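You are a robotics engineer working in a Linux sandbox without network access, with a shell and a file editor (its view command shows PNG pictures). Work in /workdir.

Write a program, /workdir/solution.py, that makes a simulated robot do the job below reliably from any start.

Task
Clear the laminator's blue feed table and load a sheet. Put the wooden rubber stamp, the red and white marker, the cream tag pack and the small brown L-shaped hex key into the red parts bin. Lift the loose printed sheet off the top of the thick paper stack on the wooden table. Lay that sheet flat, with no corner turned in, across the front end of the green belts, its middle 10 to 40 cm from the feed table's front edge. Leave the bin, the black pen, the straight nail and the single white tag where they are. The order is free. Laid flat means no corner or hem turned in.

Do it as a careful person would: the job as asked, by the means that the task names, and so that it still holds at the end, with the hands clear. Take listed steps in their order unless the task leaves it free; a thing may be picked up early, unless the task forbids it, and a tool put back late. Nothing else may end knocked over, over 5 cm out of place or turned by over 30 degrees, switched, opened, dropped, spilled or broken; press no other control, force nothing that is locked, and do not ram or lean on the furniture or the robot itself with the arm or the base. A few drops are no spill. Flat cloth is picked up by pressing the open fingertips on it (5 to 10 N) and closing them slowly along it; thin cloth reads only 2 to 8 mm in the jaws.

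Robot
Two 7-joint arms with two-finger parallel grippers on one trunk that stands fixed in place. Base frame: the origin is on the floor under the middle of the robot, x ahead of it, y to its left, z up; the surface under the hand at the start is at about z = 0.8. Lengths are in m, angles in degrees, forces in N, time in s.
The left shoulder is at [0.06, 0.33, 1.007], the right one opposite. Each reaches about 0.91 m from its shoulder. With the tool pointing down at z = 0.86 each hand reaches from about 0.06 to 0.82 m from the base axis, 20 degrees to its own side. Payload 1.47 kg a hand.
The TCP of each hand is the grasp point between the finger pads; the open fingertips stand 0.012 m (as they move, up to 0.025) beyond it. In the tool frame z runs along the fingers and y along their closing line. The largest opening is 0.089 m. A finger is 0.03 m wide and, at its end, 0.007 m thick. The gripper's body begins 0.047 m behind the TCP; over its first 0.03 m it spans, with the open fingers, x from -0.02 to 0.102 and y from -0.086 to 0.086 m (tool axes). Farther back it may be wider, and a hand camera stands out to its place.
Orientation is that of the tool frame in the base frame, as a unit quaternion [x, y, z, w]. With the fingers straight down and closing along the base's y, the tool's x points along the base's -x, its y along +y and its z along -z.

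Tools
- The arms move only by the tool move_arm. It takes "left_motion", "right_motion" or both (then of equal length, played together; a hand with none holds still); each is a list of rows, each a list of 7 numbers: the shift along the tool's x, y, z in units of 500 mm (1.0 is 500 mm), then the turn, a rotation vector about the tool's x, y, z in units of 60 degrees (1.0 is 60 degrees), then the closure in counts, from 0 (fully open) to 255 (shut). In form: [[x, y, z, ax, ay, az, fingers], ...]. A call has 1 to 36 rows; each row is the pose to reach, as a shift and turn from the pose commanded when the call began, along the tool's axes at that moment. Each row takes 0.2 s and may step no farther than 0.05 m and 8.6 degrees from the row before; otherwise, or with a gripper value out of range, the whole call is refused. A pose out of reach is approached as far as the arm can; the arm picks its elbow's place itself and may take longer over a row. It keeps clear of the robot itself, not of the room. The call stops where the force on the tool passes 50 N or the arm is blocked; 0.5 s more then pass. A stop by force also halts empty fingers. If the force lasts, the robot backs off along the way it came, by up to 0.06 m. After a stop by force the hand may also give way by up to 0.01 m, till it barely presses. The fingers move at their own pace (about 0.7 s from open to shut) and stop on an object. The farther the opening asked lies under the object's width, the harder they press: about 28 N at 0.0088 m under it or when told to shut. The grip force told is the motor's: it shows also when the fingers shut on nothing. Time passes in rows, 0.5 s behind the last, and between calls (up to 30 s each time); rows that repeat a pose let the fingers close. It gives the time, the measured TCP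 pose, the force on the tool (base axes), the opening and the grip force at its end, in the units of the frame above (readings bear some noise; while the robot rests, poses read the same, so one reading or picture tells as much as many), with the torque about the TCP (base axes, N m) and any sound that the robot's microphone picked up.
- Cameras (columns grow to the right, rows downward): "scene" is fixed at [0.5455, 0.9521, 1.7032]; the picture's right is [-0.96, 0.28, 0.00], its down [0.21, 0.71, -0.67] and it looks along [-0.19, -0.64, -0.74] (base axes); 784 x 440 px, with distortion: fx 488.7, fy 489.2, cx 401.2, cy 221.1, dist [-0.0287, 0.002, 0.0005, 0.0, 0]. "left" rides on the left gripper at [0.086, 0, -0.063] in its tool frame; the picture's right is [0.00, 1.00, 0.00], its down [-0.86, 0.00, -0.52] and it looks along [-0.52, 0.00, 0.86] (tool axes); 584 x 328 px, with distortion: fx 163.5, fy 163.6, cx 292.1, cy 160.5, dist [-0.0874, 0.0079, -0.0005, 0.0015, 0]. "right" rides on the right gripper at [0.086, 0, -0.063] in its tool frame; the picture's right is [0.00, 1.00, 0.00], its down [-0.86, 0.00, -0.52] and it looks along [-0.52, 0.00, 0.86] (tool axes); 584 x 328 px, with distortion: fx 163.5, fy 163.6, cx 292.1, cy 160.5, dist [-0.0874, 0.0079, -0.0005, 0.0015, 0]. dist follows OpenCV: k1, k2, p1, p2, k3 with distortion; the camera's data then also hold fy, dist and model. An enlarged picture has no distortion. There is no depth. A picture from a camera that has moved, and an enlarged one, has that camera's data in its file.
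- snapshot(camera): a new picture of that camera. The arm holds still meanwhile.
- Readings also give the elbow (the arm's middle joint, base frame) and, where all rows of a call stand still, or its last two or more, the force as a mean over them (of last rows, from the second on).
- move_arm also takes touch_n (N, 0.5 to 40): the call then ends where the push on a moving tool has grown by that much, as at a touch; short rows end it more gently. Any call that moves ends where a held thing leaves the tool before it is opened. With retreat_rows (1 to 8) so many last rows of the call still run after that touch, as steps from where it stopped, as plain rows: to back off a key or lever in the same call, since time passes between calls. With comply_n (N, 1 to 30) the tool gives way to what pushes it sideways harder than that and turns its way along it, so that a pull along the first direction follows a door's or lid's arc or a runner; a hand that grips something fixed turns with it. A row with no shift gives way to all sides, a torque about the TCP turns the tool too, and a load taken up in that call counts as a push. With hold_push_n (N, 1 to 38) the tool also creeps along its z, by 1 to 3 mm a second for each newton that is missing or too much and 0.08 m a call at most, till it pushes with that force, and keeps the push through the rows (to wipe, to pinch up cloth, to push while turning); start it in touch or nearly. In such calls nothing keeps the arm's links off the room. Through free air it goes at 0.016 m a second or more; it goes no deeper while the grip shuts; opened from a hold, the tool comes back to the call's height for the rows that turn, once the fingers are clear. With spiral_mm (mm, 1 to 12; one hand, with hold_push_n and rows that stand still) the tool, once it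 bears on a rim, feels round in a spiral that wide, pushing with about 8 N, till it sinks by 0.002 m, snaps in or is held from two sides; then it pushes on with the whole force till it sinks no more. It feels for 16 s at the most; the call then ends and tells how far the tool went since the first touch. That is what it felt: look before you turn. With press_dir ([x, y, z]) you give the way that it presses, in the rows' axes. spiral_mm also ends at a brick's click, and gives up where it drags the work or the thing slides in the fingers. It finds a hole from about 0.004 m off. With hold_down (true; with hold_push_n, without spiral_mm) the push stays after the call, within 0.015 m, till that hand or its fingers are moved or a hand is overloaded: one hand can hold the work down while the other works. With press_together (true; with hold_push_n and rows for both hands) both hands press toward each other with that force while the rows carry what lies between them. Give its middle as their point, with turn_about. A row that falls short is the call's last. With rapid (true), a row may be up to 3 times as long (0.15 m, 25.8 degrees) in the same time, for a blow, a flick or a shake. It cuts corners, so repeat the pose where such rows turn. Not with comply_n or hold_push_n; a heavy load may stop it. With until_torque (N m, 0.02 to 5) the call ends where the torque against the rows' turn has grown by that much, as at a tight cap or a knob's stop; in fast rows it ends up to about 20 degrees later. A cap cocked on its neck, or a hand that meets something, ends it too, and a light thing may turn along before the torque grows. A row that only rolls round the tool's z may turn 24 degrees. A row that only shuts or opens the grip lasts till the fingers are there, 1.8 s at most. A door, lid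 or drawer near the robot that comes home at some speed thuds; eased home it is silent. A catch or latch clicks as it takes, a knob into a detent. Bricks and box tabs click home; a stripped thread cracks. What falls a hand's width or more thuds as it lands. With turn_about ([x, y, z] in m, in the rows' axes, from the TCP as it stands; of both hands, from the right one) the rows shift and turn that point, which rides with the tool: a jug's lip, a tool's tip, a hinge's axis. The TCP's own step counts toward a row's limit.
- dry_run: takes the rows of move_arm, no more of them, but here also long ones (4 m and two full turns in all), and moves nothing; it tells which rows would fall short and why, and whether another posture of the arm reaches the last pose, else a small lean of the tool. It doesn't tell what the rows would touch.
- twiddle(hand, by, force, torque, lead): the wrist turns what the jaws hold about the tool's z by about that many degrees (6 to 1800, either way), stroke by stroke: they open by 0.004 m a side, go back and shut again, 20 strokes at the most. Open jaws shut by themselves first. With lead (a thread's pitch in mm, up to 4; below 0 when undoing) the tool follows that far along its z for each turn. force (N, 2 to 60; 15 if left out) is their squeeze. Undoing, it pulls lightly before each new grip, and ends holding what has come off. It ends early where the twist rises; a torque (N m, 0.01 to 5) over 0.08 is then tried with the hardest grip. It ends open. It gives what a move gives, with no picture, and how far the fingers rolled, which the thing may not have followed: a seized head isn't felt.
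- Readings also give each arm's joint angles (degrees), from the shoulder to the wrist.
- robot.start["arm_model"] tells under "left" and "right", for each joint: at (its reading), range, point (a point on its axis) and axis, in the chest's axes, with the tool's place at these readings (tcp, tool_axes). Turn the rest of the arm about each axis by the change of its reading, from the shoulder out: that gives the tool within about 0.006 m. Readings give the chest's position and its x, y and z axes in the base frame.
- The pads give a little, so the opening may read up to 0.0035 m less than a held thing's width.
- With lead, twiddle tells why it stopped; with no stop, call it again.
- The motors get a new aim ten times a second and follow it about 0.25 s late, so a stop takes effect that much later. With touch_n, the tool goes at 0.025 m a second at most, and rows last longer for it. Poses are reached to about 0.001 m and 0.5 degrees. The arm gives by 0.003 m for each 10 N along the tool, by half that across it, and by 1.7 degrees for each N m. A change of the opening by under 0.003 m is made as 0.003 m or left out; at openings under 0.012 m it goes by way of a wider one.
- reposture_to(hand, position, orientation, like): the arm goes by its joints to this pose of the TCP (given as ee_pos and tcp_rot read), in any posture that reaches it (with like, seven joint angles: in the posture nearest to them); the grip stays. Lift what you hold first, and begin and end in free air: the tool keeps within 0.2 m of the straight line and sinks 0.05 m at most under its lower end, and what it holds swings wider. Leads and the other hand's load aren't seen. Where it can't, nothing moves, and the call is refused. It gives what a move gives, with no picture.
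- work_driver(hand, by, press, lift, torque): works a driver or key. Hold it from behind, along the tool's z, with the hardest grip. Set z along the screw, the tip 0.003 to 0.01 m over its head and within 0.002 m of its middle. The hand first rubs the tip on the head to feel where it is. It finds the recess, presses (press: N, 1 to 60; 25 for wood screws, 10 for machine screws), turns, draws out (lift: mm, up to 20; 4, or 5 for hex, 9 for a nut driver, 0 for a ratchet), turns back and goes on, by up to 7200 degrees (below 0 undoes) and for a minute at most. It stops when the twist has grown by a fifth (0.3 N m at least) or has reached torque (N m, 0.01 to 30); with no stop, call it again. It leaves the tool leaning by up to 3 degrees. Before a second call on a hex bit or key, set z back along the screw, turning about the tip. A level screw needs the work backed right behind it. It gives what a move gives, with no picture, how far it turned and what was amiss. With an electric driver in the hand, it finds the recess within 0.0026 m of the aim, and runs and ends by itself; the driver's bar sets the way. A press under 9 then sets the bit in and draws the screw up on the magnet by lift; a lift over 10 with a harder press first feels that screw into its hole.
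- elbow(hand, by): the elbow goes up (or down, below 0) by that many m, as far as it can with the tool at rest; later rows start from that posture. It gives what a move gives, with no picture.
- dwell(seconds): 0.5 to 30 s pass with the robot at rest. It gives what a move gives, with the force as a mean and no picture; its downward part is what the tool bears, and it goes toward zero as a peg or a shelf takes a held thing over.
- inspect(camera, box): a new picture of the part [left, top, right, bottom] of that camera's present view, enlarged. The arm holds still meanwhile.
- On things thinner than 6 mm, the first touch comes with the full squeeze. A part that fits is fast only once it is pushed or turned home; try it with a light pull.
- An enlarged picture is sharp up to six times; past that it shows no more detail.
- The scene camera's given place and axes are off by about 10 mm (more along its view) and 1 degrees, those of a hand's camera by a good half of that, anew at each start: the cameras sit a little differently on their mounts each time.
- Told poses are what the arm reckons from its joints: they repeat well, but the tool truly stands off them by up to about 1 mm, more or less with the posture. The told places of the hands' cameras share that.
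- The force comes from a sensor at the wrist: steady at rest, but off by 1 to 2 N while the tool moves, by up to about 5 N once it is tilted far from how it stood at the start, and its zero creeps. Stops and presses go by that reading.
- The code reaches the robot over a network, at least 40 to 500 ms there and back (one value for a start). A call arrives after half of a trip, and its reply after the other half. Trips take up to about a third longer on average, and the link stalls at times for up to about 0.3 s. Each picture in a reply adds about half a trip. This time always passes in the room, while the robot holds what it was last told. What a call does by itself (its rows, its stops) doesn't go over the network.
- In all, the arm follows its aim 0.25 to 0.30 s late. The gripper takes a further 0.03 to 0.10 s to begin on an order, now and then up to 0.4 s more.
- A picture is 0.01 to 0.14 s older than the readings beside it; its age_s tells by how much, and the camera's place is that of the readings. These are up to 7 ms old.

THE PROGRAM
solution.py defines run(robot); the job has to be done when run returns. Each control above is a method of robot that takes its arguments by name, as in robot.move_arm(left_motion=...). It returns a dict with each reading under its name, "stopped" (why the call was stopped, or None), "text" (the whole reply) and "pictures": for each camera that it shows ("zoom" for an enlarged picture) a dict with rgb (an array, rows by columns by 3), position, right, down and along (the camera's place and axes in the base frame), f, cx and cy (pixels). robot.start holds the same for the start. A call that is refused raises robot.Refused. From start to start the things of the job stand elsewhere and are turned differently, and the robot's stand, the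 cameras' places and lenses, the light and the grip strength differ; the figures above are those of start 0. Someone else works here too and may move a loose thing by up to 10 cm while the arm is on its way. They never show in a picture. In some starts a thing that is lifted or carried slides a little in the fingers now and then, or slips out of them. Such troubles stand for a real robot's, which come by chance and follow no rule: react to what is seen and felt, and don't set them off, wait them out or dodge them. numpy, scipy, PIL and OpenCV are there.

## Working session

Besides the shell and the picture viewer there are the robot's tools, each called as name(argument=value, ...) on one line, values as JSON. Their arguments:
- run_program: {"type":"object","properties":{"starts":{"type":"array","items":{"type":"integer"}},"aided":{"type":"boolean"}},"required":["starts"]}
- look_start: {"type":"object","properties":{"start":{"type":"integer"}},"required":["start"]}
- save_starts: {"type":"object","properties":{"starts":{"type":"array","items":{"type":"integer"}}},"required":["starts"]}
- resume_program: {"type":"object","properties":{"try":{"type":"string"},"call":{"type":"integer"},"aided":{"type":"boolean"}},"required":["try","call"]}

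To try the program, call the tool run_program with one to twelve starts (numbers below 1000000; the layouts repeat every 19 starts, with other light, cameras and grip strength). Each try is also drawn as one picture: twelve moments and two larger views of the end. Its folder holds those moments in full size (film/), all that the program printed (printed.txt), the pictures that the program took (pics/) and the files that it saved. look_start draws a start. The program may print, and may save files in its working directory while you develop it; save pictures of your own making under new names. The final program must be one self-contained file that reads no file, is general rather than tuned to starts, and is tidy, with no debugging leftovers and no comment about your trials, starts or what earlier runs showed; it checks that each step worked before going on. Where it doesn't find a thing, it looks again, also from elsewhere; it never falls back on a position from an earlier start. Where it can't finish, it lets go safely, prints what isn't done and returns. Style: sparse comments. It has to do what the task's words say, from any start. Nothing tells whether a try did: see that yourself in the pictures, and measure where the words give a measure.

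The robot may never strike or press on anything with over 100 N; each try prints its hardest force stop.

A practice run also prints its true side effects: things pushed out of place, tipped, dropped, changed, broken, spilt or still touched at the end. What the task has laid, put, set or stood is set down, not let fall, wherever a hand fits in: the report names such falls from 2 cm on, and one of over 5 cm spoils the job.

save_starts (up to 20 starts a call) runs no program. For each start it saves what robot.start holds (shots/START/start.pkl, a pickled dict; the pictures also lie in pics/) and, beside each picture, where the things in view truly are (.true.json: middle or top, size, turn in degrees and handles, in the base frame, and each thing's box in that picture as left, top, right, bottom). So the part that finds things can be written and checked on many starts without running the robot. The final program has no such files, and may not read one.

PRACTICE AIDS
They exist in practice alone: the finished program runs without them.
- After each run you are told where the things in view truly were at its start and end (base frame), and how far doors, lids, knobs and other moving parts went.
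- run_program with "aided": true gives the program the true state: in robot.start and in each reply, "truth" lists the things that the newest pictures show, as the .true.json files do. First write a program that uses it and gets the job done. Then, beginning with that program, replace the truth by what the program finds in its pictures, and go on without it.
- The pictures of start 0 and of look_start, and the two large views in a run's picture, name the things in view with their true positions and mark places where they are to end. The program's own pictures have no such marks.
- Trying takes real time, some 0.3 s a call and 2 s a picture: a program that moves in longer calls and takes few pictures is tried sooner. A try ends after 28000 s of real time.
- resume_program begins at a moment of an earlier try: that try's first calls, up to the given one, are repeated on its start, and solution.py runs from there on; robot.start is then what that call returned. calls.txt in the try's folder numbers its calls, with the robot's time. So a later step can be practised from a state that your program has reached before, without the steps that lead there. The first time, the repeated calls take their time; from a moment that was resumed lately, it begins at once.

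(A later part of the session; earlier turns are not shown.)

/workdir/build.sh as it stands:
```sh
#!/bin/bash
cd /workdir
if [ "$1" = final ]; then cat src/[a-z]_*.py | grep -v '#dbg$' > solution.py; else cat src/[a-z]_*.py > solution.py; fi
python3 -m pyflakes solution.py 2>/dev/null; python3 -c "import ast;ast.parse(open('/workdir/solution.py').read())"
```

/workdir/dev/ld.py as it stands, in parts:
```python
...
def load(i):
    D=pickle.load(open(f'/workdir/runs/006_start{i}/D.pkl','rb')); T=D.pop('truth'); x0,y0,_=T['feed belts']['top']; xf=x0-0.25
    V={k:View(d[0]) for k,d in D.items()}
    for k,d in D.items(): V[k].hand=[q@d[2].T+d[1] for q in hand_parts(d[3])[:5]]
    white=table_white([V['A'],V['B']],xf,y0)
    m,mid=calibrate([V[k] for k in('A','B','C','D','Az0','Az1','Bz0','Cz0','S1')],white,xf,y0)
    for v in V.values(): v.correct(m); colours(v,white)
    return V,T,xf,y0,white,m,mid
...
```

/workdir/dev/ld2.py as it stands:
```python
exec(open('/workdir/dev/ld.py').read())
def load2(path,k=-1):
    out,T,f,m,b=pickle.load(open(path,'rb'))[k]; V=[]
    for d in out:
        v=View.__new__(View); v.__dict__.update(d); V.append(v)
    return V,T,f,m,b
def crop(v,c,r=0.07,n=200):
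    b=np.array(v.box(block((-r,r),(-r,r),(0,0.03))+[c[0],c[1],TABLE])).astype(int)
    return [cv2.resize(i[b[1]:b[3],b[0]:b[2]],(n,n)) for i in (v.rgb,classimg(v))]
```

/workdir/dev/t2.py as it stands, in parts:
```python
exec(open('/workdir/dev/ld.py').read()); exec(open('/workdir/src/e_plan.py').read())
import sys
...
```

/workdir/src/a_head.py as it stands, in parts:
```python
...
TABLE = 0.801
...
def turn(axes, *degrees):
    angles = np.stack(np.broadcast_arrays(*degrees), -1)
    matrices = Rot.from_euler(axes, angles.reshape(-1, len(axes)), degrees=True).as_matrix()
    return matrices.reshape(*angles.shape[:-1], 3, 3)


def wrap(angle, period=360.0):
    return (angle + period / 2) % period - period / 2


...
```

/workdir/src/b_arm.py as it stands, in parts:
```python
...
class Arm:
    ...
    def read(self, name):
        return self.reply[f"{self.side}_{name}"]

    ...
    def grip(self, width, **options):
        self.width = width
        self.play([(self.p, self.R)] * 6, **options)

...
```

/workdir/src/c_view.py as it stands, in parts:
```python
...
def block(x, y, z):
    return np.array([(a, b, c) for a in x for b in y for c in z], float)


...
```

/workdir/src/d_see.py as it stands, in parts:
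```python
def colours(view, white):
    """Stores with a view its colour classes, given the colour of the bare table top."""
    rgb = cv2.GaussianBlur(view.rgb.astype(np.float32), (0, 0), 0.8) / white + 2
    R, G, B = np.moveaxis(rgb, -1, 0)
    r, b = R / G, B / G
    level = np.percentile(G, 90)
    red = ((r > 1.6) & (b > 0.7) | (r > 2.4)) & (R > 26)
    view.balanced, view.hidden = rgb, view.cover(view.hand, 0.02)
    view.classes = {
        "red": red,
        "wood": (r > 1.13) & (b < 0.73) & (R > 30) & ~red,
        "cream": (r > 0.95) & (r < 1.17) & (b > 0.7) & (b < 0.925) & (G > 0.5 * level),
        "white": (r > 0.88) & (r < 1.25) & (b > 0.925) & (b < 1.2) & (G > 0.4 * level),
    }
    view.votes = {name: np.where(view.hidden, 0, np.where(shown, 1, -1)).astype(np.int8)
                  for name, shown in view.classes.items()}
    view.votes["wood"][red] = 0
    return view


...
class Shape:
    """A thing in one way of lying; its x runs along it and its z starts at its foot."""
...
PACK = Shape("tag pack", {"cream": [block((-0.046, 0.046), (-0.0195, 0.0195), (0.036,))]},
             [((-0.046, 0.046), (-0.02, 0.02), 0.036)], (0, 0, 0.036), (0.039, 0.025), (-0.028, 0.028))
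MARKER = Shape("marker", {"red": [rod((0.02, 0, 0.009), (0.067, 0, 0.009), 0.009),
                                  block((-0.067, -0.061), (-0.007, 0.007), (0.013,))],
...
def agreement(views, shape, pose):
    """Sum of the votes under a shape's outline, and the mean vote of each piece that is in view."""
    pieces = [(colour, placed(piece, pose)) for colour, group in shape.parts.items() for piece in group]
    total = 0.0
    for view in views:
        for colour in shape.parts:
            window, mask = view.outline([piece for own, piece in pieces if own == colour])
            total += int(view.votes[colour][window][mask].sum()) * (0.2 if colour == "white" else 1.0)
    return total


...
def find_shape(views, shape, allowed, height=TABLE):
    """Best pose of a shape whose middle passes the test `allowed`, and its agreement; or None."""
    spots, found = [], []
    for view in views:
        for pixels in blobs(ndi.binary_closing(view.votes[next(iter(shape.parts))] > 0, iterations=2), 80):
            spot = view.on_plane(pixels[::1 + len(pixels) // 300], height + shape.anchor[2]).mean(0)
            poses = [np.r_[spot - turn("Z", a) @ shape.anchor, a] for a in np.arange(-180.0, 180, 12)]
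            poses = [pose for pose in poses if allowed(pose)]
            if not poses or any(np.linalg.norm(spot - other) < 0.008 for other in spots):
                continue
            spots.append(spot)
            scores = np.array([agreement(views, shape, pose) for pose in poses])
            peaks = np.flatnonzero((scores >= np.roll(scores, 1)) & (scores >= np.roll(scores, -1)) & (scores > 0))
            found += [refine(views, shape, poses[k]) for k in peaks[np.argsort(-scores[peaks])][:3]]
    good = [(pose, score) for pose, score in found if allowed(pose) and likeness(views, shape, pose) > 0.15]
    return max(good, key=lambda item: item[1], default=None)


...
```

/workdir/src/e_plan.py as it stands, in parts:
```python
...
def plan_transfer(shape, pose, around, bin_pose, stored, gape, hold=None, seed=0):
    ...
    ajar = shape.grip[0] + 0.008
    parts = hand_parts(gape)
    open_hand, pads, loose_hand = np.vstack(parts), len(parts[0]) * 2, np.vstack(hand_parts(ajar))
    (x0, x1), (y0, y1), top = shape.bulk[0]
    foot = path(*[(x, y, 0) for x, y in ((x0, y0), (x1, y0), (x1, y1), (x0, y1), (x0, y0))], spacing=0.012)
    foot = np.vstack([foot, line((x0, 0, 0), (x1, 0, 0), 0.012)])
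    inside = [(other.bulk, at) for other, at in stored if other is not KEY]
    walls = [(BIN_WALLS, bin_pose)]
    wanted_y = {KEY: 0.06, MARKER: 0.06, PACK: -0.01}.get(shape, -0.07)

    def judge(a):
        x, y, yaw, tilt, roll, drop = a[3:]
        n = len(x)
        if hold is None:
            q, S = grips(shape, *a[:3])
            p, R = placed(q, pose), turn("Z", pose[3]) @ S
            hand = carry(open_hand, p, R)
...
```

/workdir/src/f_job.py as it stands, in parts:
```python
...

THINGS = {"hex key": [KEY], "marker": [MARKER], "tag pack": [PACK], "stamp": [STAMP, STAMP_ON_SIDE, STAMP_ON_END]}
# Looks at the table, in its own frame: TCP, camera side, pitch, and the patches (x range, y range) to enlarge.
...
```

View /workdir/m.png

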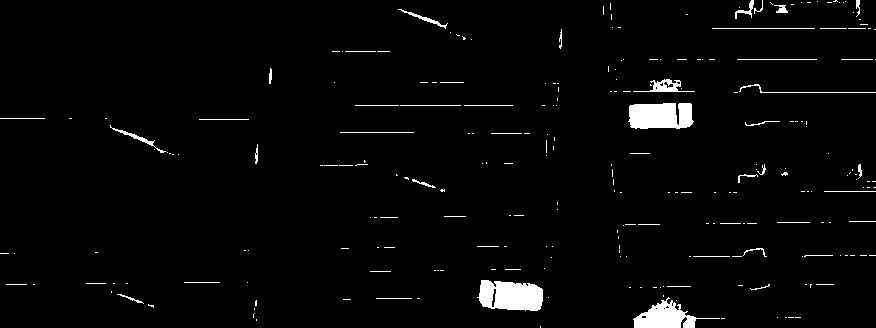

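```bash
cd /workdir && python3 - <<'EOF'
def sub(f,a,b,n=1):
    s=open(f).read(); assert a in s,(f,a); open(f,'w').write(s.replace(a,b,n))
f='src/d_see.py'
sub(f,'''    view.votes = {name''','''    smooth = cv2.GaussianBlur(b, (0, 0), 1.3)
    bare = np.median(smooth[view.classes["white"]]).clip(0.985, 1.02) if view.classes["white"].any() else 1.0
    view.classes["ivory"] = (view.classes["cream"] | view.classes["white"]) & (smooth < bare - 0.03)
    view.votes = {name''')
sub(f,'(0.2 if colour == "white" else 1.0)','{"white": 0.2, "ivory": 0.4}.get(colour, 1.0)')
sub(f,'''MARKER = Shape(''','''PACK_ON_SIDE = Shape("tag pack on its side", {"ivory": [block((-0.046, 0.046), (-0.018, 0.018), (0.004, 0.039))]},
                     [((-0.046, 0.046), (-0.019, 0.019), 0.039)], (0, 0, 0.025), (0.036, 0.027), (-0.025, 0.025))
MARKER = Shape(''')
sub(f,'''            if not poses or any(''','''            if not poses or len(pixels) < 0.0002 * (view.focal[0] / np.linalg.norm(spot - view.p)) ** 2 * (shape.grip[0] > 0.03) or any(''') if 0 else None
sub('src/f_job.py','"tag pack": [PACK]','"tag pack": [PACK, PACK_ON_SIDE]')
sub('src/e_plan.py','PACK: -0.01}','PACK: -0.01, PACK_ON_SIDE: -0.01}')
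EOF
./build.sh; cat > dev/t6.py <<'EOF'
exec(open('/workdir/dev/ld2.py').read())
np.set_printoptions(precision=1)
def test(V,T,f,m,tag):
    t=T['outsize tag pack']; tp=np.r_[t['centre'][:2],TABLE,t['yaw']]
    ok=lambda p: f+0.02<p[0]<f+0.46 and -0.37<p[1]-m<0.245
    t0=time.time(); r=[find_shape(V,s,ok) for s in (PACK,PACK_ON_SIDE)]
    print(tag,t['tilt'],*[x and (int(x[1]),((x[0]-tp)[:3]@turn('Z',tp[3]))[:2]*1000,round(wrap(x[0][3]-tp[3],180))) for x in r],round(time.time()-t0,1))
for p in sorted(glob.glob('/workdir/runs/01[456]_*/D.pkl')):
    V,T,f,m,b=load2(p)
    for v in V:
        white=np.median((v.rgb.astype(float)/(v.balanced-2+1e-6))[v.classes['white']],0); colours(v,(white/white[1]).astype(np.float32))
    test(V,T,f,m,p[14:25])
for i in (0,1,2,5,8,13,14,16):
    V,T,xf,y0,*_=load(i); test([V[k] for k in('Az0','Az1','Bz0')],T,xf,y0,i)
EOF
python3 dev/t6.py
```

```text
014_start20 2 (6901, array([3.3, 1.2]), 0) (3137, array([1.1, 2.4]), 0) 0.3
014_start33 4 (5749, array([ 1.1, -0.9]), 0) (2455, array([ 1. , -0.2]), 0) 0.2
014_start36 4 (5864, array([-0.8,  2. ]), 0) (2359, array([-1. ,  1.4]), 0) 0.2
015_start20 0 (5156, array([-0.2,  0. ]), 0) (2150, array([ 0.4, -0.7]), -1) 0.2
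015_start36 2 (5537, array([0.2, 0.6]), 0) (2294, array([-1. , -0.4]), -1) 0.2
016_start39 90 None (2036, array([ 0.8, -0.6]), 0) 0.1
016_start58 90 None (3486, array([-0.5,  1.1]), 0) 0.2
0 0 (9321, array([-0.9, -0.1]), -1) (4400, array([-0.6, -2. ]), 0) 0.2
1 0 (5096, array([-1.2,  0.2]), 0) (2330, array([-0.6,  2.3]), -1) 0.2
2 0 (5145, array([2.2, 0.9]), 1) (2530, array([2.4, 1. ]), -3) 0.2
5 0 (5505, array([-1.2, -1.8]), -1) (2194, array([-1.3, -2. ]), -1) 0.2
8 0 (6158, array([-1.3,  3.7]), 0) (3112, array([0.3, 0.1]), -1) 0.2
13 2 (9709, array([ 0.3, -0.8]), 0) (3844, array([ 0.4, -1.2]), -1) 0.3
14 0 (8672, array([-0.1,  1.3]), 0) (3640, array([-0.6,  1.6]), 0) 0.3
16 0 (8147, array([-0.5,  2.8]), 3) (3927, array([-0.3, -0.5]), 0) 0.2
```

```bash
cd /workdir && ls -la . src dev runs | head -120 && wc -l src/* && cat build.sh dev/sm.sh
```

```text
.:
total 19572
drwxr-xr-x  8 agent agent    4096 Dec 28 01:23 .
drwxr-xr-x 22 root  root     4096 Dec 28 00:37 ..
-rwxr-xr-x  1 agent agent     260 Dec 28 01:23 build.sh
drwxr-xr-x  2 agent agent    4096 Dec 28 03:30 dev
-rw-r--r--  1 agent agent    4198 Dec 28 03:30 m.png
-rw-r--r--  1 agent agent  526733 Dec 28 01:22 m2.png
-rw-r--r--  1 agent agent 1567797 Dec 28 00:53 m_left_0.png
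-rw-r--r--  1 agent agent 1589909 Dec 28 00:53 m_left_12.png
-rw-r--r--  1 agent agent  278496 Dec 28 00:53 m_left_18.png
-rw-r--r--  1 agent agent 1661608 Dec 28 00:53 m_left_6.png
-rw-r--r--  1 agent agent 1624220 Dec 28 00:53 m_right_0.png
-rw-r--r--  1 agent agent 1640588 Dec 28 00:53 m_right_12.png
-rw-r--r--  1 agent agent  309508 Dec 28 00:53 m_right_18.png
-rw-r--r--  1 agent agent 1607806 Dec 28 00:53 m_right_6.png
-rw-r--r--  1 agent agent 2964453 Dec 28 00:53 m_scene_0.png
-rw-r--r--  1 agent agent 2704189 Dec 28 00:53 m_scene_12.png
-rw-r--r--  1 agent agent  532096 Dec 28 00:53 m_scene_18.png
-rw-r--r--  1 agent agent 2901927 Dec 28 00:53 m_scene_6.png
drwxr-xr-x  2 agent agent    4096 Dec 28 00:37 pics
drwxr-xr-x 44 agent agent    4096 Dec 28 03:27 runs
drwxr-xr-x 21 agent agent    4096 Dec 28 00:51 shots
-rw-r--r--  1 agent agent   59213 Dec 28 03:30 solution.py
drwxr-xr-x  2 agent agent    4096 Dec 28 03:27 src
drwxr-xr-x  3 agent agent    4096 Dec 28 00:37 start0
-rw-r--r--  1 agent agent     679 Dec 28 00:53 summ.py

dev:
total 192
drwxr-xr-x 2 agent agent  4096 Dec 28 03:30 .
drwxr-xr-x 8 agent agent  4096 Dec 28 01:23 ..
-rw-r--r-- 1 agent agent  4159 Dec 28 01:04 cal.py
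-rw-r--r-- 1 agent agent  1282 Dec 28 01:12 col.py
-rw-r--r-- 1 agent agent  1037 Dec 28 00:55 e1.py
-rw-r--r-- 1 agent agent  2039 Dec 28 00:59 e2.py
-rw-r--r-- 1 agent agent  1371 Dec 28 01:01 e3.py
-rw-r--r-- 1 agent agent  1407 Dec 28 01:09 e4.py
-rw-r--r-- 1 agent agent  2163 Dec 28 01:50 e5.py
-rw-r--r-- 1 agent agent  3062 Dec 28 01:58 e6.py
-rw-r--r-- 1 agent agent  2091 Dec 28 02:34 e7.py
-rw-r--r-- 1 agent agent  1859 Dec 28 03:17 e8.py
-rw-r--r-- 1 agent agent  1680 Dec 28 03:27 e9.py
-rw-r--r-- 1 agent agent  1275 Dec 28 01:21 g.py
-rw-r--r-- 1 agent agent  1188 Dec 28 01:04 g2.py
-rw-r--r-- 1 agent agent  1433 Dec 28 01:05 g3.py
-rw-r--r-- 1 agent agent   472 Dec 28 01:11 g4.py
-rw-r--r-- 1 agent agent  1113 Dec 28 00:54 kin.py
-rw-r--r-- 1 agent agent  1741 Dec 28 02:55 ld.py
-rw-r--r-- 1 agent agent   413 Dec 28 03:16 ld2.py
-rw-r--r-- 1 agent agent  2639 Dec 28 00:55 lib0.py
-rw-r--r-- 1 agent agent   176 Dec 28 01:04 m12.npy
-rw-r--r-- 1 agent agent   387 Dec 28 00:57 mont.py
-rw-r--r-- 1 agent agent  3149 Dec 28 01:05 place0.py
-rwxr-xr-x 1 agent agent   220 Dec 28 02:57 sm.sh
-rw-r--r-- 1 agent agent 57725 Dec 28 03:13 solution_013.py
-rw-r--r-- 1 agent agent  1477 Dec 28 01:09 stub.py
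-rw-r--r-- 1 agent agent  1768 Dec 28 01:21 t1.py
-rw-r--r-- 1 agent agent   994 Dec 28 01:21 t2.py
-rw-r--r-- 1 agent agent   369 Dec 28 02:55 t3.py
-rw-r--r-- 1 agent agent  1148 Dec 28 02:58 t4.py
-rw-r--r-- 1 agent agent   615 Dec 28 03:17 t5.py
-rw-r--r-- 1 agent agent   823 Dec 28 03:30 t6.py

runs:
total 176
drwxr-xr-x 44 agent agent 4096 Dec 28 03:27 .
drwxr-xr-x  8 agent agent 4096 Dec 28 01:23 ..
drwxr-xr-x  4 agent agent 4096 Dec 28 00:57 002_start17
drwxr-xr-x  4 agent agent 4096 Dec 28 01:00 003_start12
drwxr-xr-x  4 agent agent 4096 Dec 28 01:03 004_start12
drwxr-xr-x  4 agent agent 4096 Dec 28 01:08 005_start1
drwxr-xr-x  4 agent agent 4096 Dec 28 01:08 005_start13
drwxr-xr-x  4 agent agent 4096 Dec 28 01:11 006_start0
drwxr-xr-x  4 agent agent 4096 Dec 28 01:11 006_start1
drwxr-xr-x  4 agent agent 4096 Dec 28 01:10 006_start13
drwxr-xr-x  4 agent agent 4096 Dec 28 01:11 006_start14
drwxr-xr-x  4 agent agent 4096 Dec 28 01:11 006_start16
drwxr-xr-x  4 agent agent 4096 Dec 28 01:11 006_start2
drwxr-xr-x  4 agent agent 4096 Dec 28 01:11 006_start5
drwxr-xr-x  4 agent agent 4096 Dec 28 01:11 006_start8
drwxr-xr-x  4 agent agent 4096 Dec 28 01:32 007_start0
drwxr-xr-x  4 agent agent 4096 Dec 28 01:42 008_start1
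drwxr-xr-x  4 agent agent 4096 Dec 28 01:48 008_start12
drwxr-xr-x  4 agent agent 4096 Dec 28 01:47 008_start13
drwxr-xr-x  4 agent agent 4096 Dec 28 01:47 008_start14
drwxr-xr-x  4 agent agent 4096 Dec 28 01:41 008_start4
drwxr-xr-x  4 agent agent 4096 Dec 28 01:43 008_start5
drwxr-xr-x  4 agent agent 4096 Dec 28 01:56 009_start1
drwxr-xr-x  4 agent agent 4096 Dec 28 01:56 009_start12
drwxr-xr-x  4 agent agent 4096 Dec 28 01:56 009_start5
drwxr-xr-x  4 agent agent 4096 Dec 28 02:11 010_start12
drwxr-xr-x  4 agent agent 4096 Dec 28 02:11 010_start13
drwxr-xr-x  4 agent agent 4096 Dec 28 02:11 010_start4
drwxr-xr-x  4 agent agent 4096 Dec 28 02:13 010_start8
drwxr-xr-x  4 agent agent 4096 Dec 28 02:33 011_start1
drwxr-xr-x  4 agent agent 4096 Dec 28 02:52 012_start13
drwxr-xr-x  4 agent agent 4096 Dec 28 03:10 013_start19
drwxr-xr-x  4 agent agent 4096 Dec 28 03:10 013_start22
drwxr-xr-x  4 agent agent 4096 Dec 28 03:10 013_start25
drwxr-xr-x  4 agent agent 4096 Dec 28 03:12 013_start26
drwxr-xr-x  4 agent agent 4096 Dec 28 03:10 013_start29
drwxr-xr-x  4 agent agent 4096 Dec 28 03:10 013_start32
drwxr-xr-x  4 agent agent 4096 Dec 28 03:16 014_start20
drwxr-xr-x  4 agent agent 4096 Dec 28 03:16 014_start33
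drwxr-xr-x  4 agent agent 4096 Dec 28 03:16 014_start36
drwxr-xr-x  4 agent agent 4096 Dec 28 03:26 015_start20
drwxr-xr-x  4 agent agent 4096 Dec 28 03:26 015_start36
drwxr-xr-x  4 agent agent 4096 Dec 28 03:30 016_start39
drwxr-xr-x  4 agent agent 4096 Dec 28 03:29 016_start58

src:
total 84
drwxr-xr-x 2 agent agent  4096 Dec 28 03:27 .
drwxr-xr-x 8 agent agent  4096 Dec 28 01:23 ..
-rw-r--r-- 1 agent agent  1286 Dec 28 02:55 a_head.py
-rw-r--r-- 1 agent agent  3611 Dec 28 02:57 b_arm.py
-rw-r--r-- 1 agent agent  6998 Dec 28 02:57 c_view.py
-rw-r--r-- 1 agent agent 15975 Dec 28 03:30 d_see.py
-rw-r--r-- 1 agent agent  2534 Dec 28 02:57 d_sheet.py
   43 src/a_head.py
   76 src/b_arm.py
  149 src/c_view.py
  294 src/d_see.py
   43 src/d_sheet.py
  119 src/e_plan.py
   98 src/f_job.py
  207 src/g_clear.py
  135 src/h_load.py
   13 src/z_run.py
 1177 total
#!/bin/bash
cd /workdir
if [ "$1" = final ]; then cat src/[a-z]_*.py | grep -v '#dbg$' > solution.py; else cat src/[a-z]_*.py > solution.py; fi
python3 -m pyflakes solution.py 2>/dev/null; python3 -c "import ast;ast.parse(open('/workdir/solution.py').read())"
#!/bin/bash
# short summary of the logs of a run index
for d in /workdir/runs/$1_*; do echo "== $(basename $d)"; grep -E "Trying|Stopped|Not done|Done|short|Error|50 N|left the tool" $d/log.txt | cut -c1-${2:-170}; done
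```

```bash
cd /workdir && cat src/a_head.py src/b_arm.py src/c_view.py
```

```text
"""Clears the laminator's feed table into the parts bin and lays the loose sheet across the belts."""
from dataclasses import dataclass

import cv2
import numpy as np
from scipy import ndimage as ndi
from scipy.optimize import differential_evolution, least_squares, minimize
from scipy.spatial.transform import Rotation as Rot
from scipy.stats import theilslopes

TABLE = 0.801
UP = np.array([0.0, 0.0, 1.0])
SHOULDER = {"left": np.array([0.06, 0.33, 1.007]), "right": np.array([0.06, -0.33, 1.007])}
OPEN = 0.089


class Trouble(Exception):
    """A step that cannot be carried out."""


def turn(axes, *degrees):
    angles = np.stack(np.broadcast_arrays(*degrees), -1)
    matrices = Rot.from_euler(axes, angles.reshape(-1, len(axes)), degrees=True).as_matrix()
    return matrices.reshape(*angles.shape[:-1], 3, 3)


def wrap(angle, period=360.0):
    return (angle + period / 2) % period - period / 2


def facing(yaw, pitch=0.0):
    """Tool axes with the fingers down and the camera on the side `yaw`; pitch raises the camera."""
    return turn("ZXY", yaw, 180.0, pitch)


def heading(vector):
    return np.degrees(np.arctan2(vector[..., 1], vector[..., 0]))


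def line(a, b, spacing=0.007):
    return np.linspace(a, b, int(np.linalg.norm(np.subtract(a, b)) / spacing) + 2)


# ---------------------------------------------------------------- arms

class Arm:
    """Moves one hand to poses given in the base frame."""

    def __init__(self, robot, side):
        self.robot, self.side = robot, side
        self.reply = robot.start
        self.width = OPEN
        self.p, self.R = self.measured()

    def read(self, name):
        return self.reply[f"{self.side}_{name}"]

    def measured(self):
        return np.array(self.read("ee_pos")), Rot.from_quat(self.read("tcp_rot")).as_matrix()

    def settle(self, p, R):
        """Takes (p, R) as the commanded pose if the hand got there, else the measured pose."""
        q, S = self.measured()
        miss, twist = np.linalg.norm(q - p), np.degrees(Rot.from_matrix(R.T @ S).magnitude())
        stopped = self.reply["stopped"]
        self.p, self.R = (q, S) if stopped or miss > 0.003 or twist > 1.5 else (p, R)
        return not stopped and miss < 0.008 and twist < 3

    def rows(self, poses):
        count = int(np.clip(round(255 * (1 - self.width / OPEN)), 0, 255))
        return [[*(self.R.T @ (p - self.p) / 0.5).tolist(),
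                 *(Rot.from_matrix(self.R.T @ R).as_rotvec(degrees=True) / 60).tolist(), count] for p, R in poses]

    def play(self, poses, **options):
        for i in range(0, len(poses), 36):
            part = poses[i:i + 36]
            self.reply = self.robot.move_arm(**{f"{self.side}_motion": self.rows(part)}, **options)
            if self.reply["stopped"]: print("   stop", self.side, self.reply["stopped"][:90], self.read("ee_pos"), self.read("wrist_force"), self.read("opening"))  #dbg
            if not self.settle(*part[-1]):
                if not self.reply["stopped"]: print("   short", part[-1][0], self.read("ee_pos"), self.read("joint angles"))  #dbg
                return False
        return True

    def steps(self, start, end, step):
        """Poses along a straight line; the wrist rolls the way round that keeps off its limit."""
        (p0, R0), (p1, R1) = start, end
        swing = 0.0
        if max(R0[2, 2], R1[2, 2]) < -0.6:
            out = [heading(p - SHOULDER[self.side]) for p in (p0, p1)]
            yaw = [o + wrap(heading(R[:, 0]) - o) for o, R in zip(out, (R0, R1))]
            swing = yaw[1] - yaw[0] if Rot.from_matrix(R0.T @ R1).magnitude() > 0.6 else 0.0
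        rest = Rot.from_matrix(R0.T @ turn("Z", -swing) @ R1).as_rotvec()
        angle = abs(swing) + np.degrees(np.linalg.norm(rest))
        n = int(max(np.linalg.norm(p1 - p0) / step, angle / min(8.0, 250 * step + 1))) + 1
        return [(p0 + (p1 - p0) * k, turn("Z", swing * k) @ R0 @ Rot.from_rotvec(rest * k).as_matrix())
                for k in np.arange(1, n + 1) / n]

    def follow(self, waypoints, step=0.04, **options):
        poses = [(self.p, self.R)]
        for p, R in waypoints:
            poses += self.steps(poses[-1], (np.asarray(p, float), R), step)
        return self.play(poses[1:] + poses[-1:], **options)

    def move(self, p, R=None, step=0.04, **options):
        return self.follow([(p, self.R if R is None else R)], step, **options)

    def grip(self, width, **options):
        self.width = width
        self.play([(self.p, self.R)] * 6, **options)

    def reposture(self, p, R, like):
        try:
            self.reply = self.robot.reposture_to(hand=self.side, position=np.asarray(p, float).tolist(),
                                                 orientation=Rot.from_matrix(R).as_quat().tolist(), like=like)
        except self.robot.Refused:
            return self.move(p, R)
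        return self.settle(np.asarray(p, float), R)


# ---------------------------------------------------------------- shapes

def block(x, y, z):
    return np.array([(a, b, c) for a in x for b in y for c in z], float)


def rod(start, end, radius):
    angle = np.linspace(0, 2 * np.pi, 12, endpoint=False)[:, None]
    axis = np.subtract(end, start) / np.linalg.norm(np.subtract(end, start))
    ring = radius * (np.cos(angle) * np.array([0, 1, 0]) + np.sin(angle) * np.cross(axis, [0, 1, 0]))
    return np.vstack([ring + start, ring + end])


def ball(centre, radius):
    k = np.arange(80) + 0.5
    z, angle = 1 - k / 40, 2.39996 * k
    return centre + radius * np.c_[np.sqrt(1 - z * z) * np.cos(angle), np.sqrt(1 - z * z) * np.sin(angle), z]


def placed(points, pose):
    """Points of a thing at pose (x, y, z, turn)."""
    return points @ turn("Z", pose[3]).T + pose[:3]


def path(*corners, spacing=0.008):
    return np.vstack([line(a, b, spacing)[:-1] for a, b in zip(corners, corners[1:])] + [corners[-1]])


def fingertip(width):
    """How far the fingertips stand beyond the TCP at an opening."""
    return np.sqrt(0.055 ** 2 - (width / 2 - 0.009) ** 2) - 0.03


def hand_parts(width):
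    """Points on the hand's edges in tool axes: both pads, both linkages, the body, then what lies out of view."""
    y, z = width / 2, fingertip(width)
    swing = np.arcsin((y - 0.009) / 0.055) + 0.485
    knee = np.array([0.009, 0.035 + 0.056 * np.sin(swing), 0.056 * np.cos(swing) - 0.091])
    root = (0.016, y + 0.014, z - 0.04)
    pad = path((0.016, y, z - 0.02), (0.016, y, z), (0.016, y + 0.007, z), (0.016, y + 0.013, z - 0.009), root)
    link = path((0.016, y, z - 0.04), root, knee + [0.003, -0.004, 0.005], knee, (0.009, 0.045, -0.075))
    body = path((0.024, 0.0, -0.047), (0.022, 0.048, -0.048), (0.028, 0.049, -0.08), spacing=0.012)
    rest = np.vstack([path((0.03, 0.049, -0.095), (0.036, 0.04, -0.15), (0.035, 0.035, -0.3), spacing=0.02) * [s, 1, 1]
                      for s in (1, -1)]
                     + [path((-0.03, 0.02, -0.08), (-0.058, 0.02, -0.08), (-0.058, 0.02, -0.12), spacing=0.012),
                        path((0.035, 0.006, -0.108), (0.075, 0.014, -0.072), (0.097, 0.014, -0.058), (0.11, 0.014, -0.08))])

    def mirrored(points, axis):
        return np.vstack([points, points * (1 - 2 * np.eye(3)[axis])])

    fingers = [mirrored(part, 0) * [1, side, 1] for part in (pad, link) for side in (1, -1)]
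    return fingers + [mirrored(mirrored(body, 0), 1), mirrored(rest, 1)]


# ---------------------------------------------------------------- pictures

class View:
    """A picture with its camera; `mount` is the camera's shift and turn from its told place."""

    def __init__(self, picture, mount=np.zeros(6)):
        self.rgb = picture["rgb"]
        self.h, self.w = self.rgb.shape[:2]
        self.focal = np.array([picture["f"], picture.get("fy", picture["f"])])
        self.centre = np.array([picture["cx"], picture["cy"]])
        self.dist = np.array(picture.get("dist", np.zeros(5)), float)
        axes = np.c_[picture["right"], picture["down"], picture["along"]]
        self.told = np.array(picture["position"], float), Rot.from_matrix(axes).as_matrix()
        self.hand = []
        self.correct(mount)

    def correct(self, mount):
        p, R = self.told
        self.p, self.R = p + R @ mount[:3], R @ Rot.from_rotvec(mount[3:6]).as_matrix()

    def project(self, points):
        d = (np.asarray(points, float) - self.p) @ self.R
        depth = np.maximum(d[..., 2], 1e-3)
        x, y = (d[..., 0] / depth).clip(-9, 9), (d[..., 1] / depth).clip(-9, 9)
        k1, k2, p1, p2, _ = self.dist
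        r2 = x * x + y * y
        gain = np.maximum(1 + k1 * r2 + k2 * r2 * r2, 0.6)
        u = x * gain + 2 * p1 * x * y + p2 * (r2 + 2 * x * x)
        v = y * gain + 2 * p2 * x * y + p1 * (r2 + 2 * y * y)
        return (np.stack([u, v], -1) * self.focal + self.centre).clip(-9000, 9000)

    def rays(self, pixels):
        flat = ((np.asarray(pixels, float) - self.centre) / self.focal).reshape(-1, 1, 2)
        flat = cv2.undistortPointsIter(flat, np.eye(3), self.dist, None, None, (3, 30, 1e-8)).reshape(-1, 2)
        return np.c_[flat, np.ones(len(flat))]

    def on_plane(self, pixels, z):
        d = self.rays(pixels) @ self.R.T
        return self.p + d * (z - self.p[2]) / np.minimum(d[:, 2:], -1e-3)

    def overhead(self, image, xs, ys, z):
        """The image as seen from above on the plane z: rows run along x, columns along y."""
        uv = self.project(np.stack(np.broadcast_arrays(xs[:, None], ys, z), -1)).astype(np.float32)
        return cv2.remap(image.astype(np.float32), uv[..., 0], uv[..., 1], cv2.INTER_LINEAR)

    def box(self, points):
        uv = self.project(points).reshape(-1, 2)
        size = np.array([self.w - 1, self.h - 1])
        low = uv.min(0).clip(0, size - 20)
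        return np.r_[low, uv.max(0).clip(low + 20, size)].tolist()

    def outline(self, pieces):
        """Mask of convex pieces, as (window of the picture, mask within it)."""
        if self.dist.any():
            pieces = [np.linspace(p[:, None], p, 7).reshape(-1, 3) if len(p) <= 8 else p for p in pieces]
        polygons = [self.project(piece) for piece in pieces]
        every, size = np.vstack(polygons), [self.w - 1, self.h - 1]
        low, high = np.floor(every.min(0)).clip(0, size).astype(int), np.ceil(every.max(0)).clip(0, size).astype(int) + 1
        mask = np.zeros((high - low)[::-1], np.uint8)
        for polygon in polygons:
            cv2.fillConvexPoly(mask, cv2.convexHull(np.round((polygon - low) * 16).astype(np.int32)), 1, cv2.LINE_8, 4)
        return np.s_[low[1]:high[1], low[0]:high[0]], mask.astype(bool)

    def cover(self, pieces, margin):
        """Mask of convex pieces, grown by an angle in radians."""
        mask = np.zeros((self.h, self.w), np.uint8)
        if len(pieces):
            window, part = self.outline(pieces)
            mask[window] = part
        return cv2.dilate(mask, np.ones((2 * int(margin * self.focal[0] + 1) + 1,) * 2, np.uint8)).astype(bool)


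class Eye:
    """The camera on a hand."""

    def __init__(self, arm):
        self.arm, self.mount, self.white = arm, np.zeros(6), np.ones(3, np.float32)
        self.lens = View(arm.robot.start["pictures"][arm.side])
        p, R = self.lens.told
        self.seat = arm.R.T @ (p - arm.p), arm.R.T @ R

    def look(self, points=None):
        """The whole view, or an enlarged part that holds the points."""
        arm = self.arm
        if points is None:
            picture = arm.robot.snapshot(camera=arm.side)["pictures"][arm.side]
        else:
            self.lens.told = arm.p + arm.R @ self.seat[0], arm.R @ self.seat[1]
            self.lens.correct(self.mount)
            picture = arm.robot.inspect(camera=arm.side, box=self.lens.box(points))["pictures"]["zoom"]
        view = View(picture, self.mount)
        view.hand = [part @ arm.R.T + arm.p for part in hand_parts(arm.read("opening"))[:5]]
        return view
```

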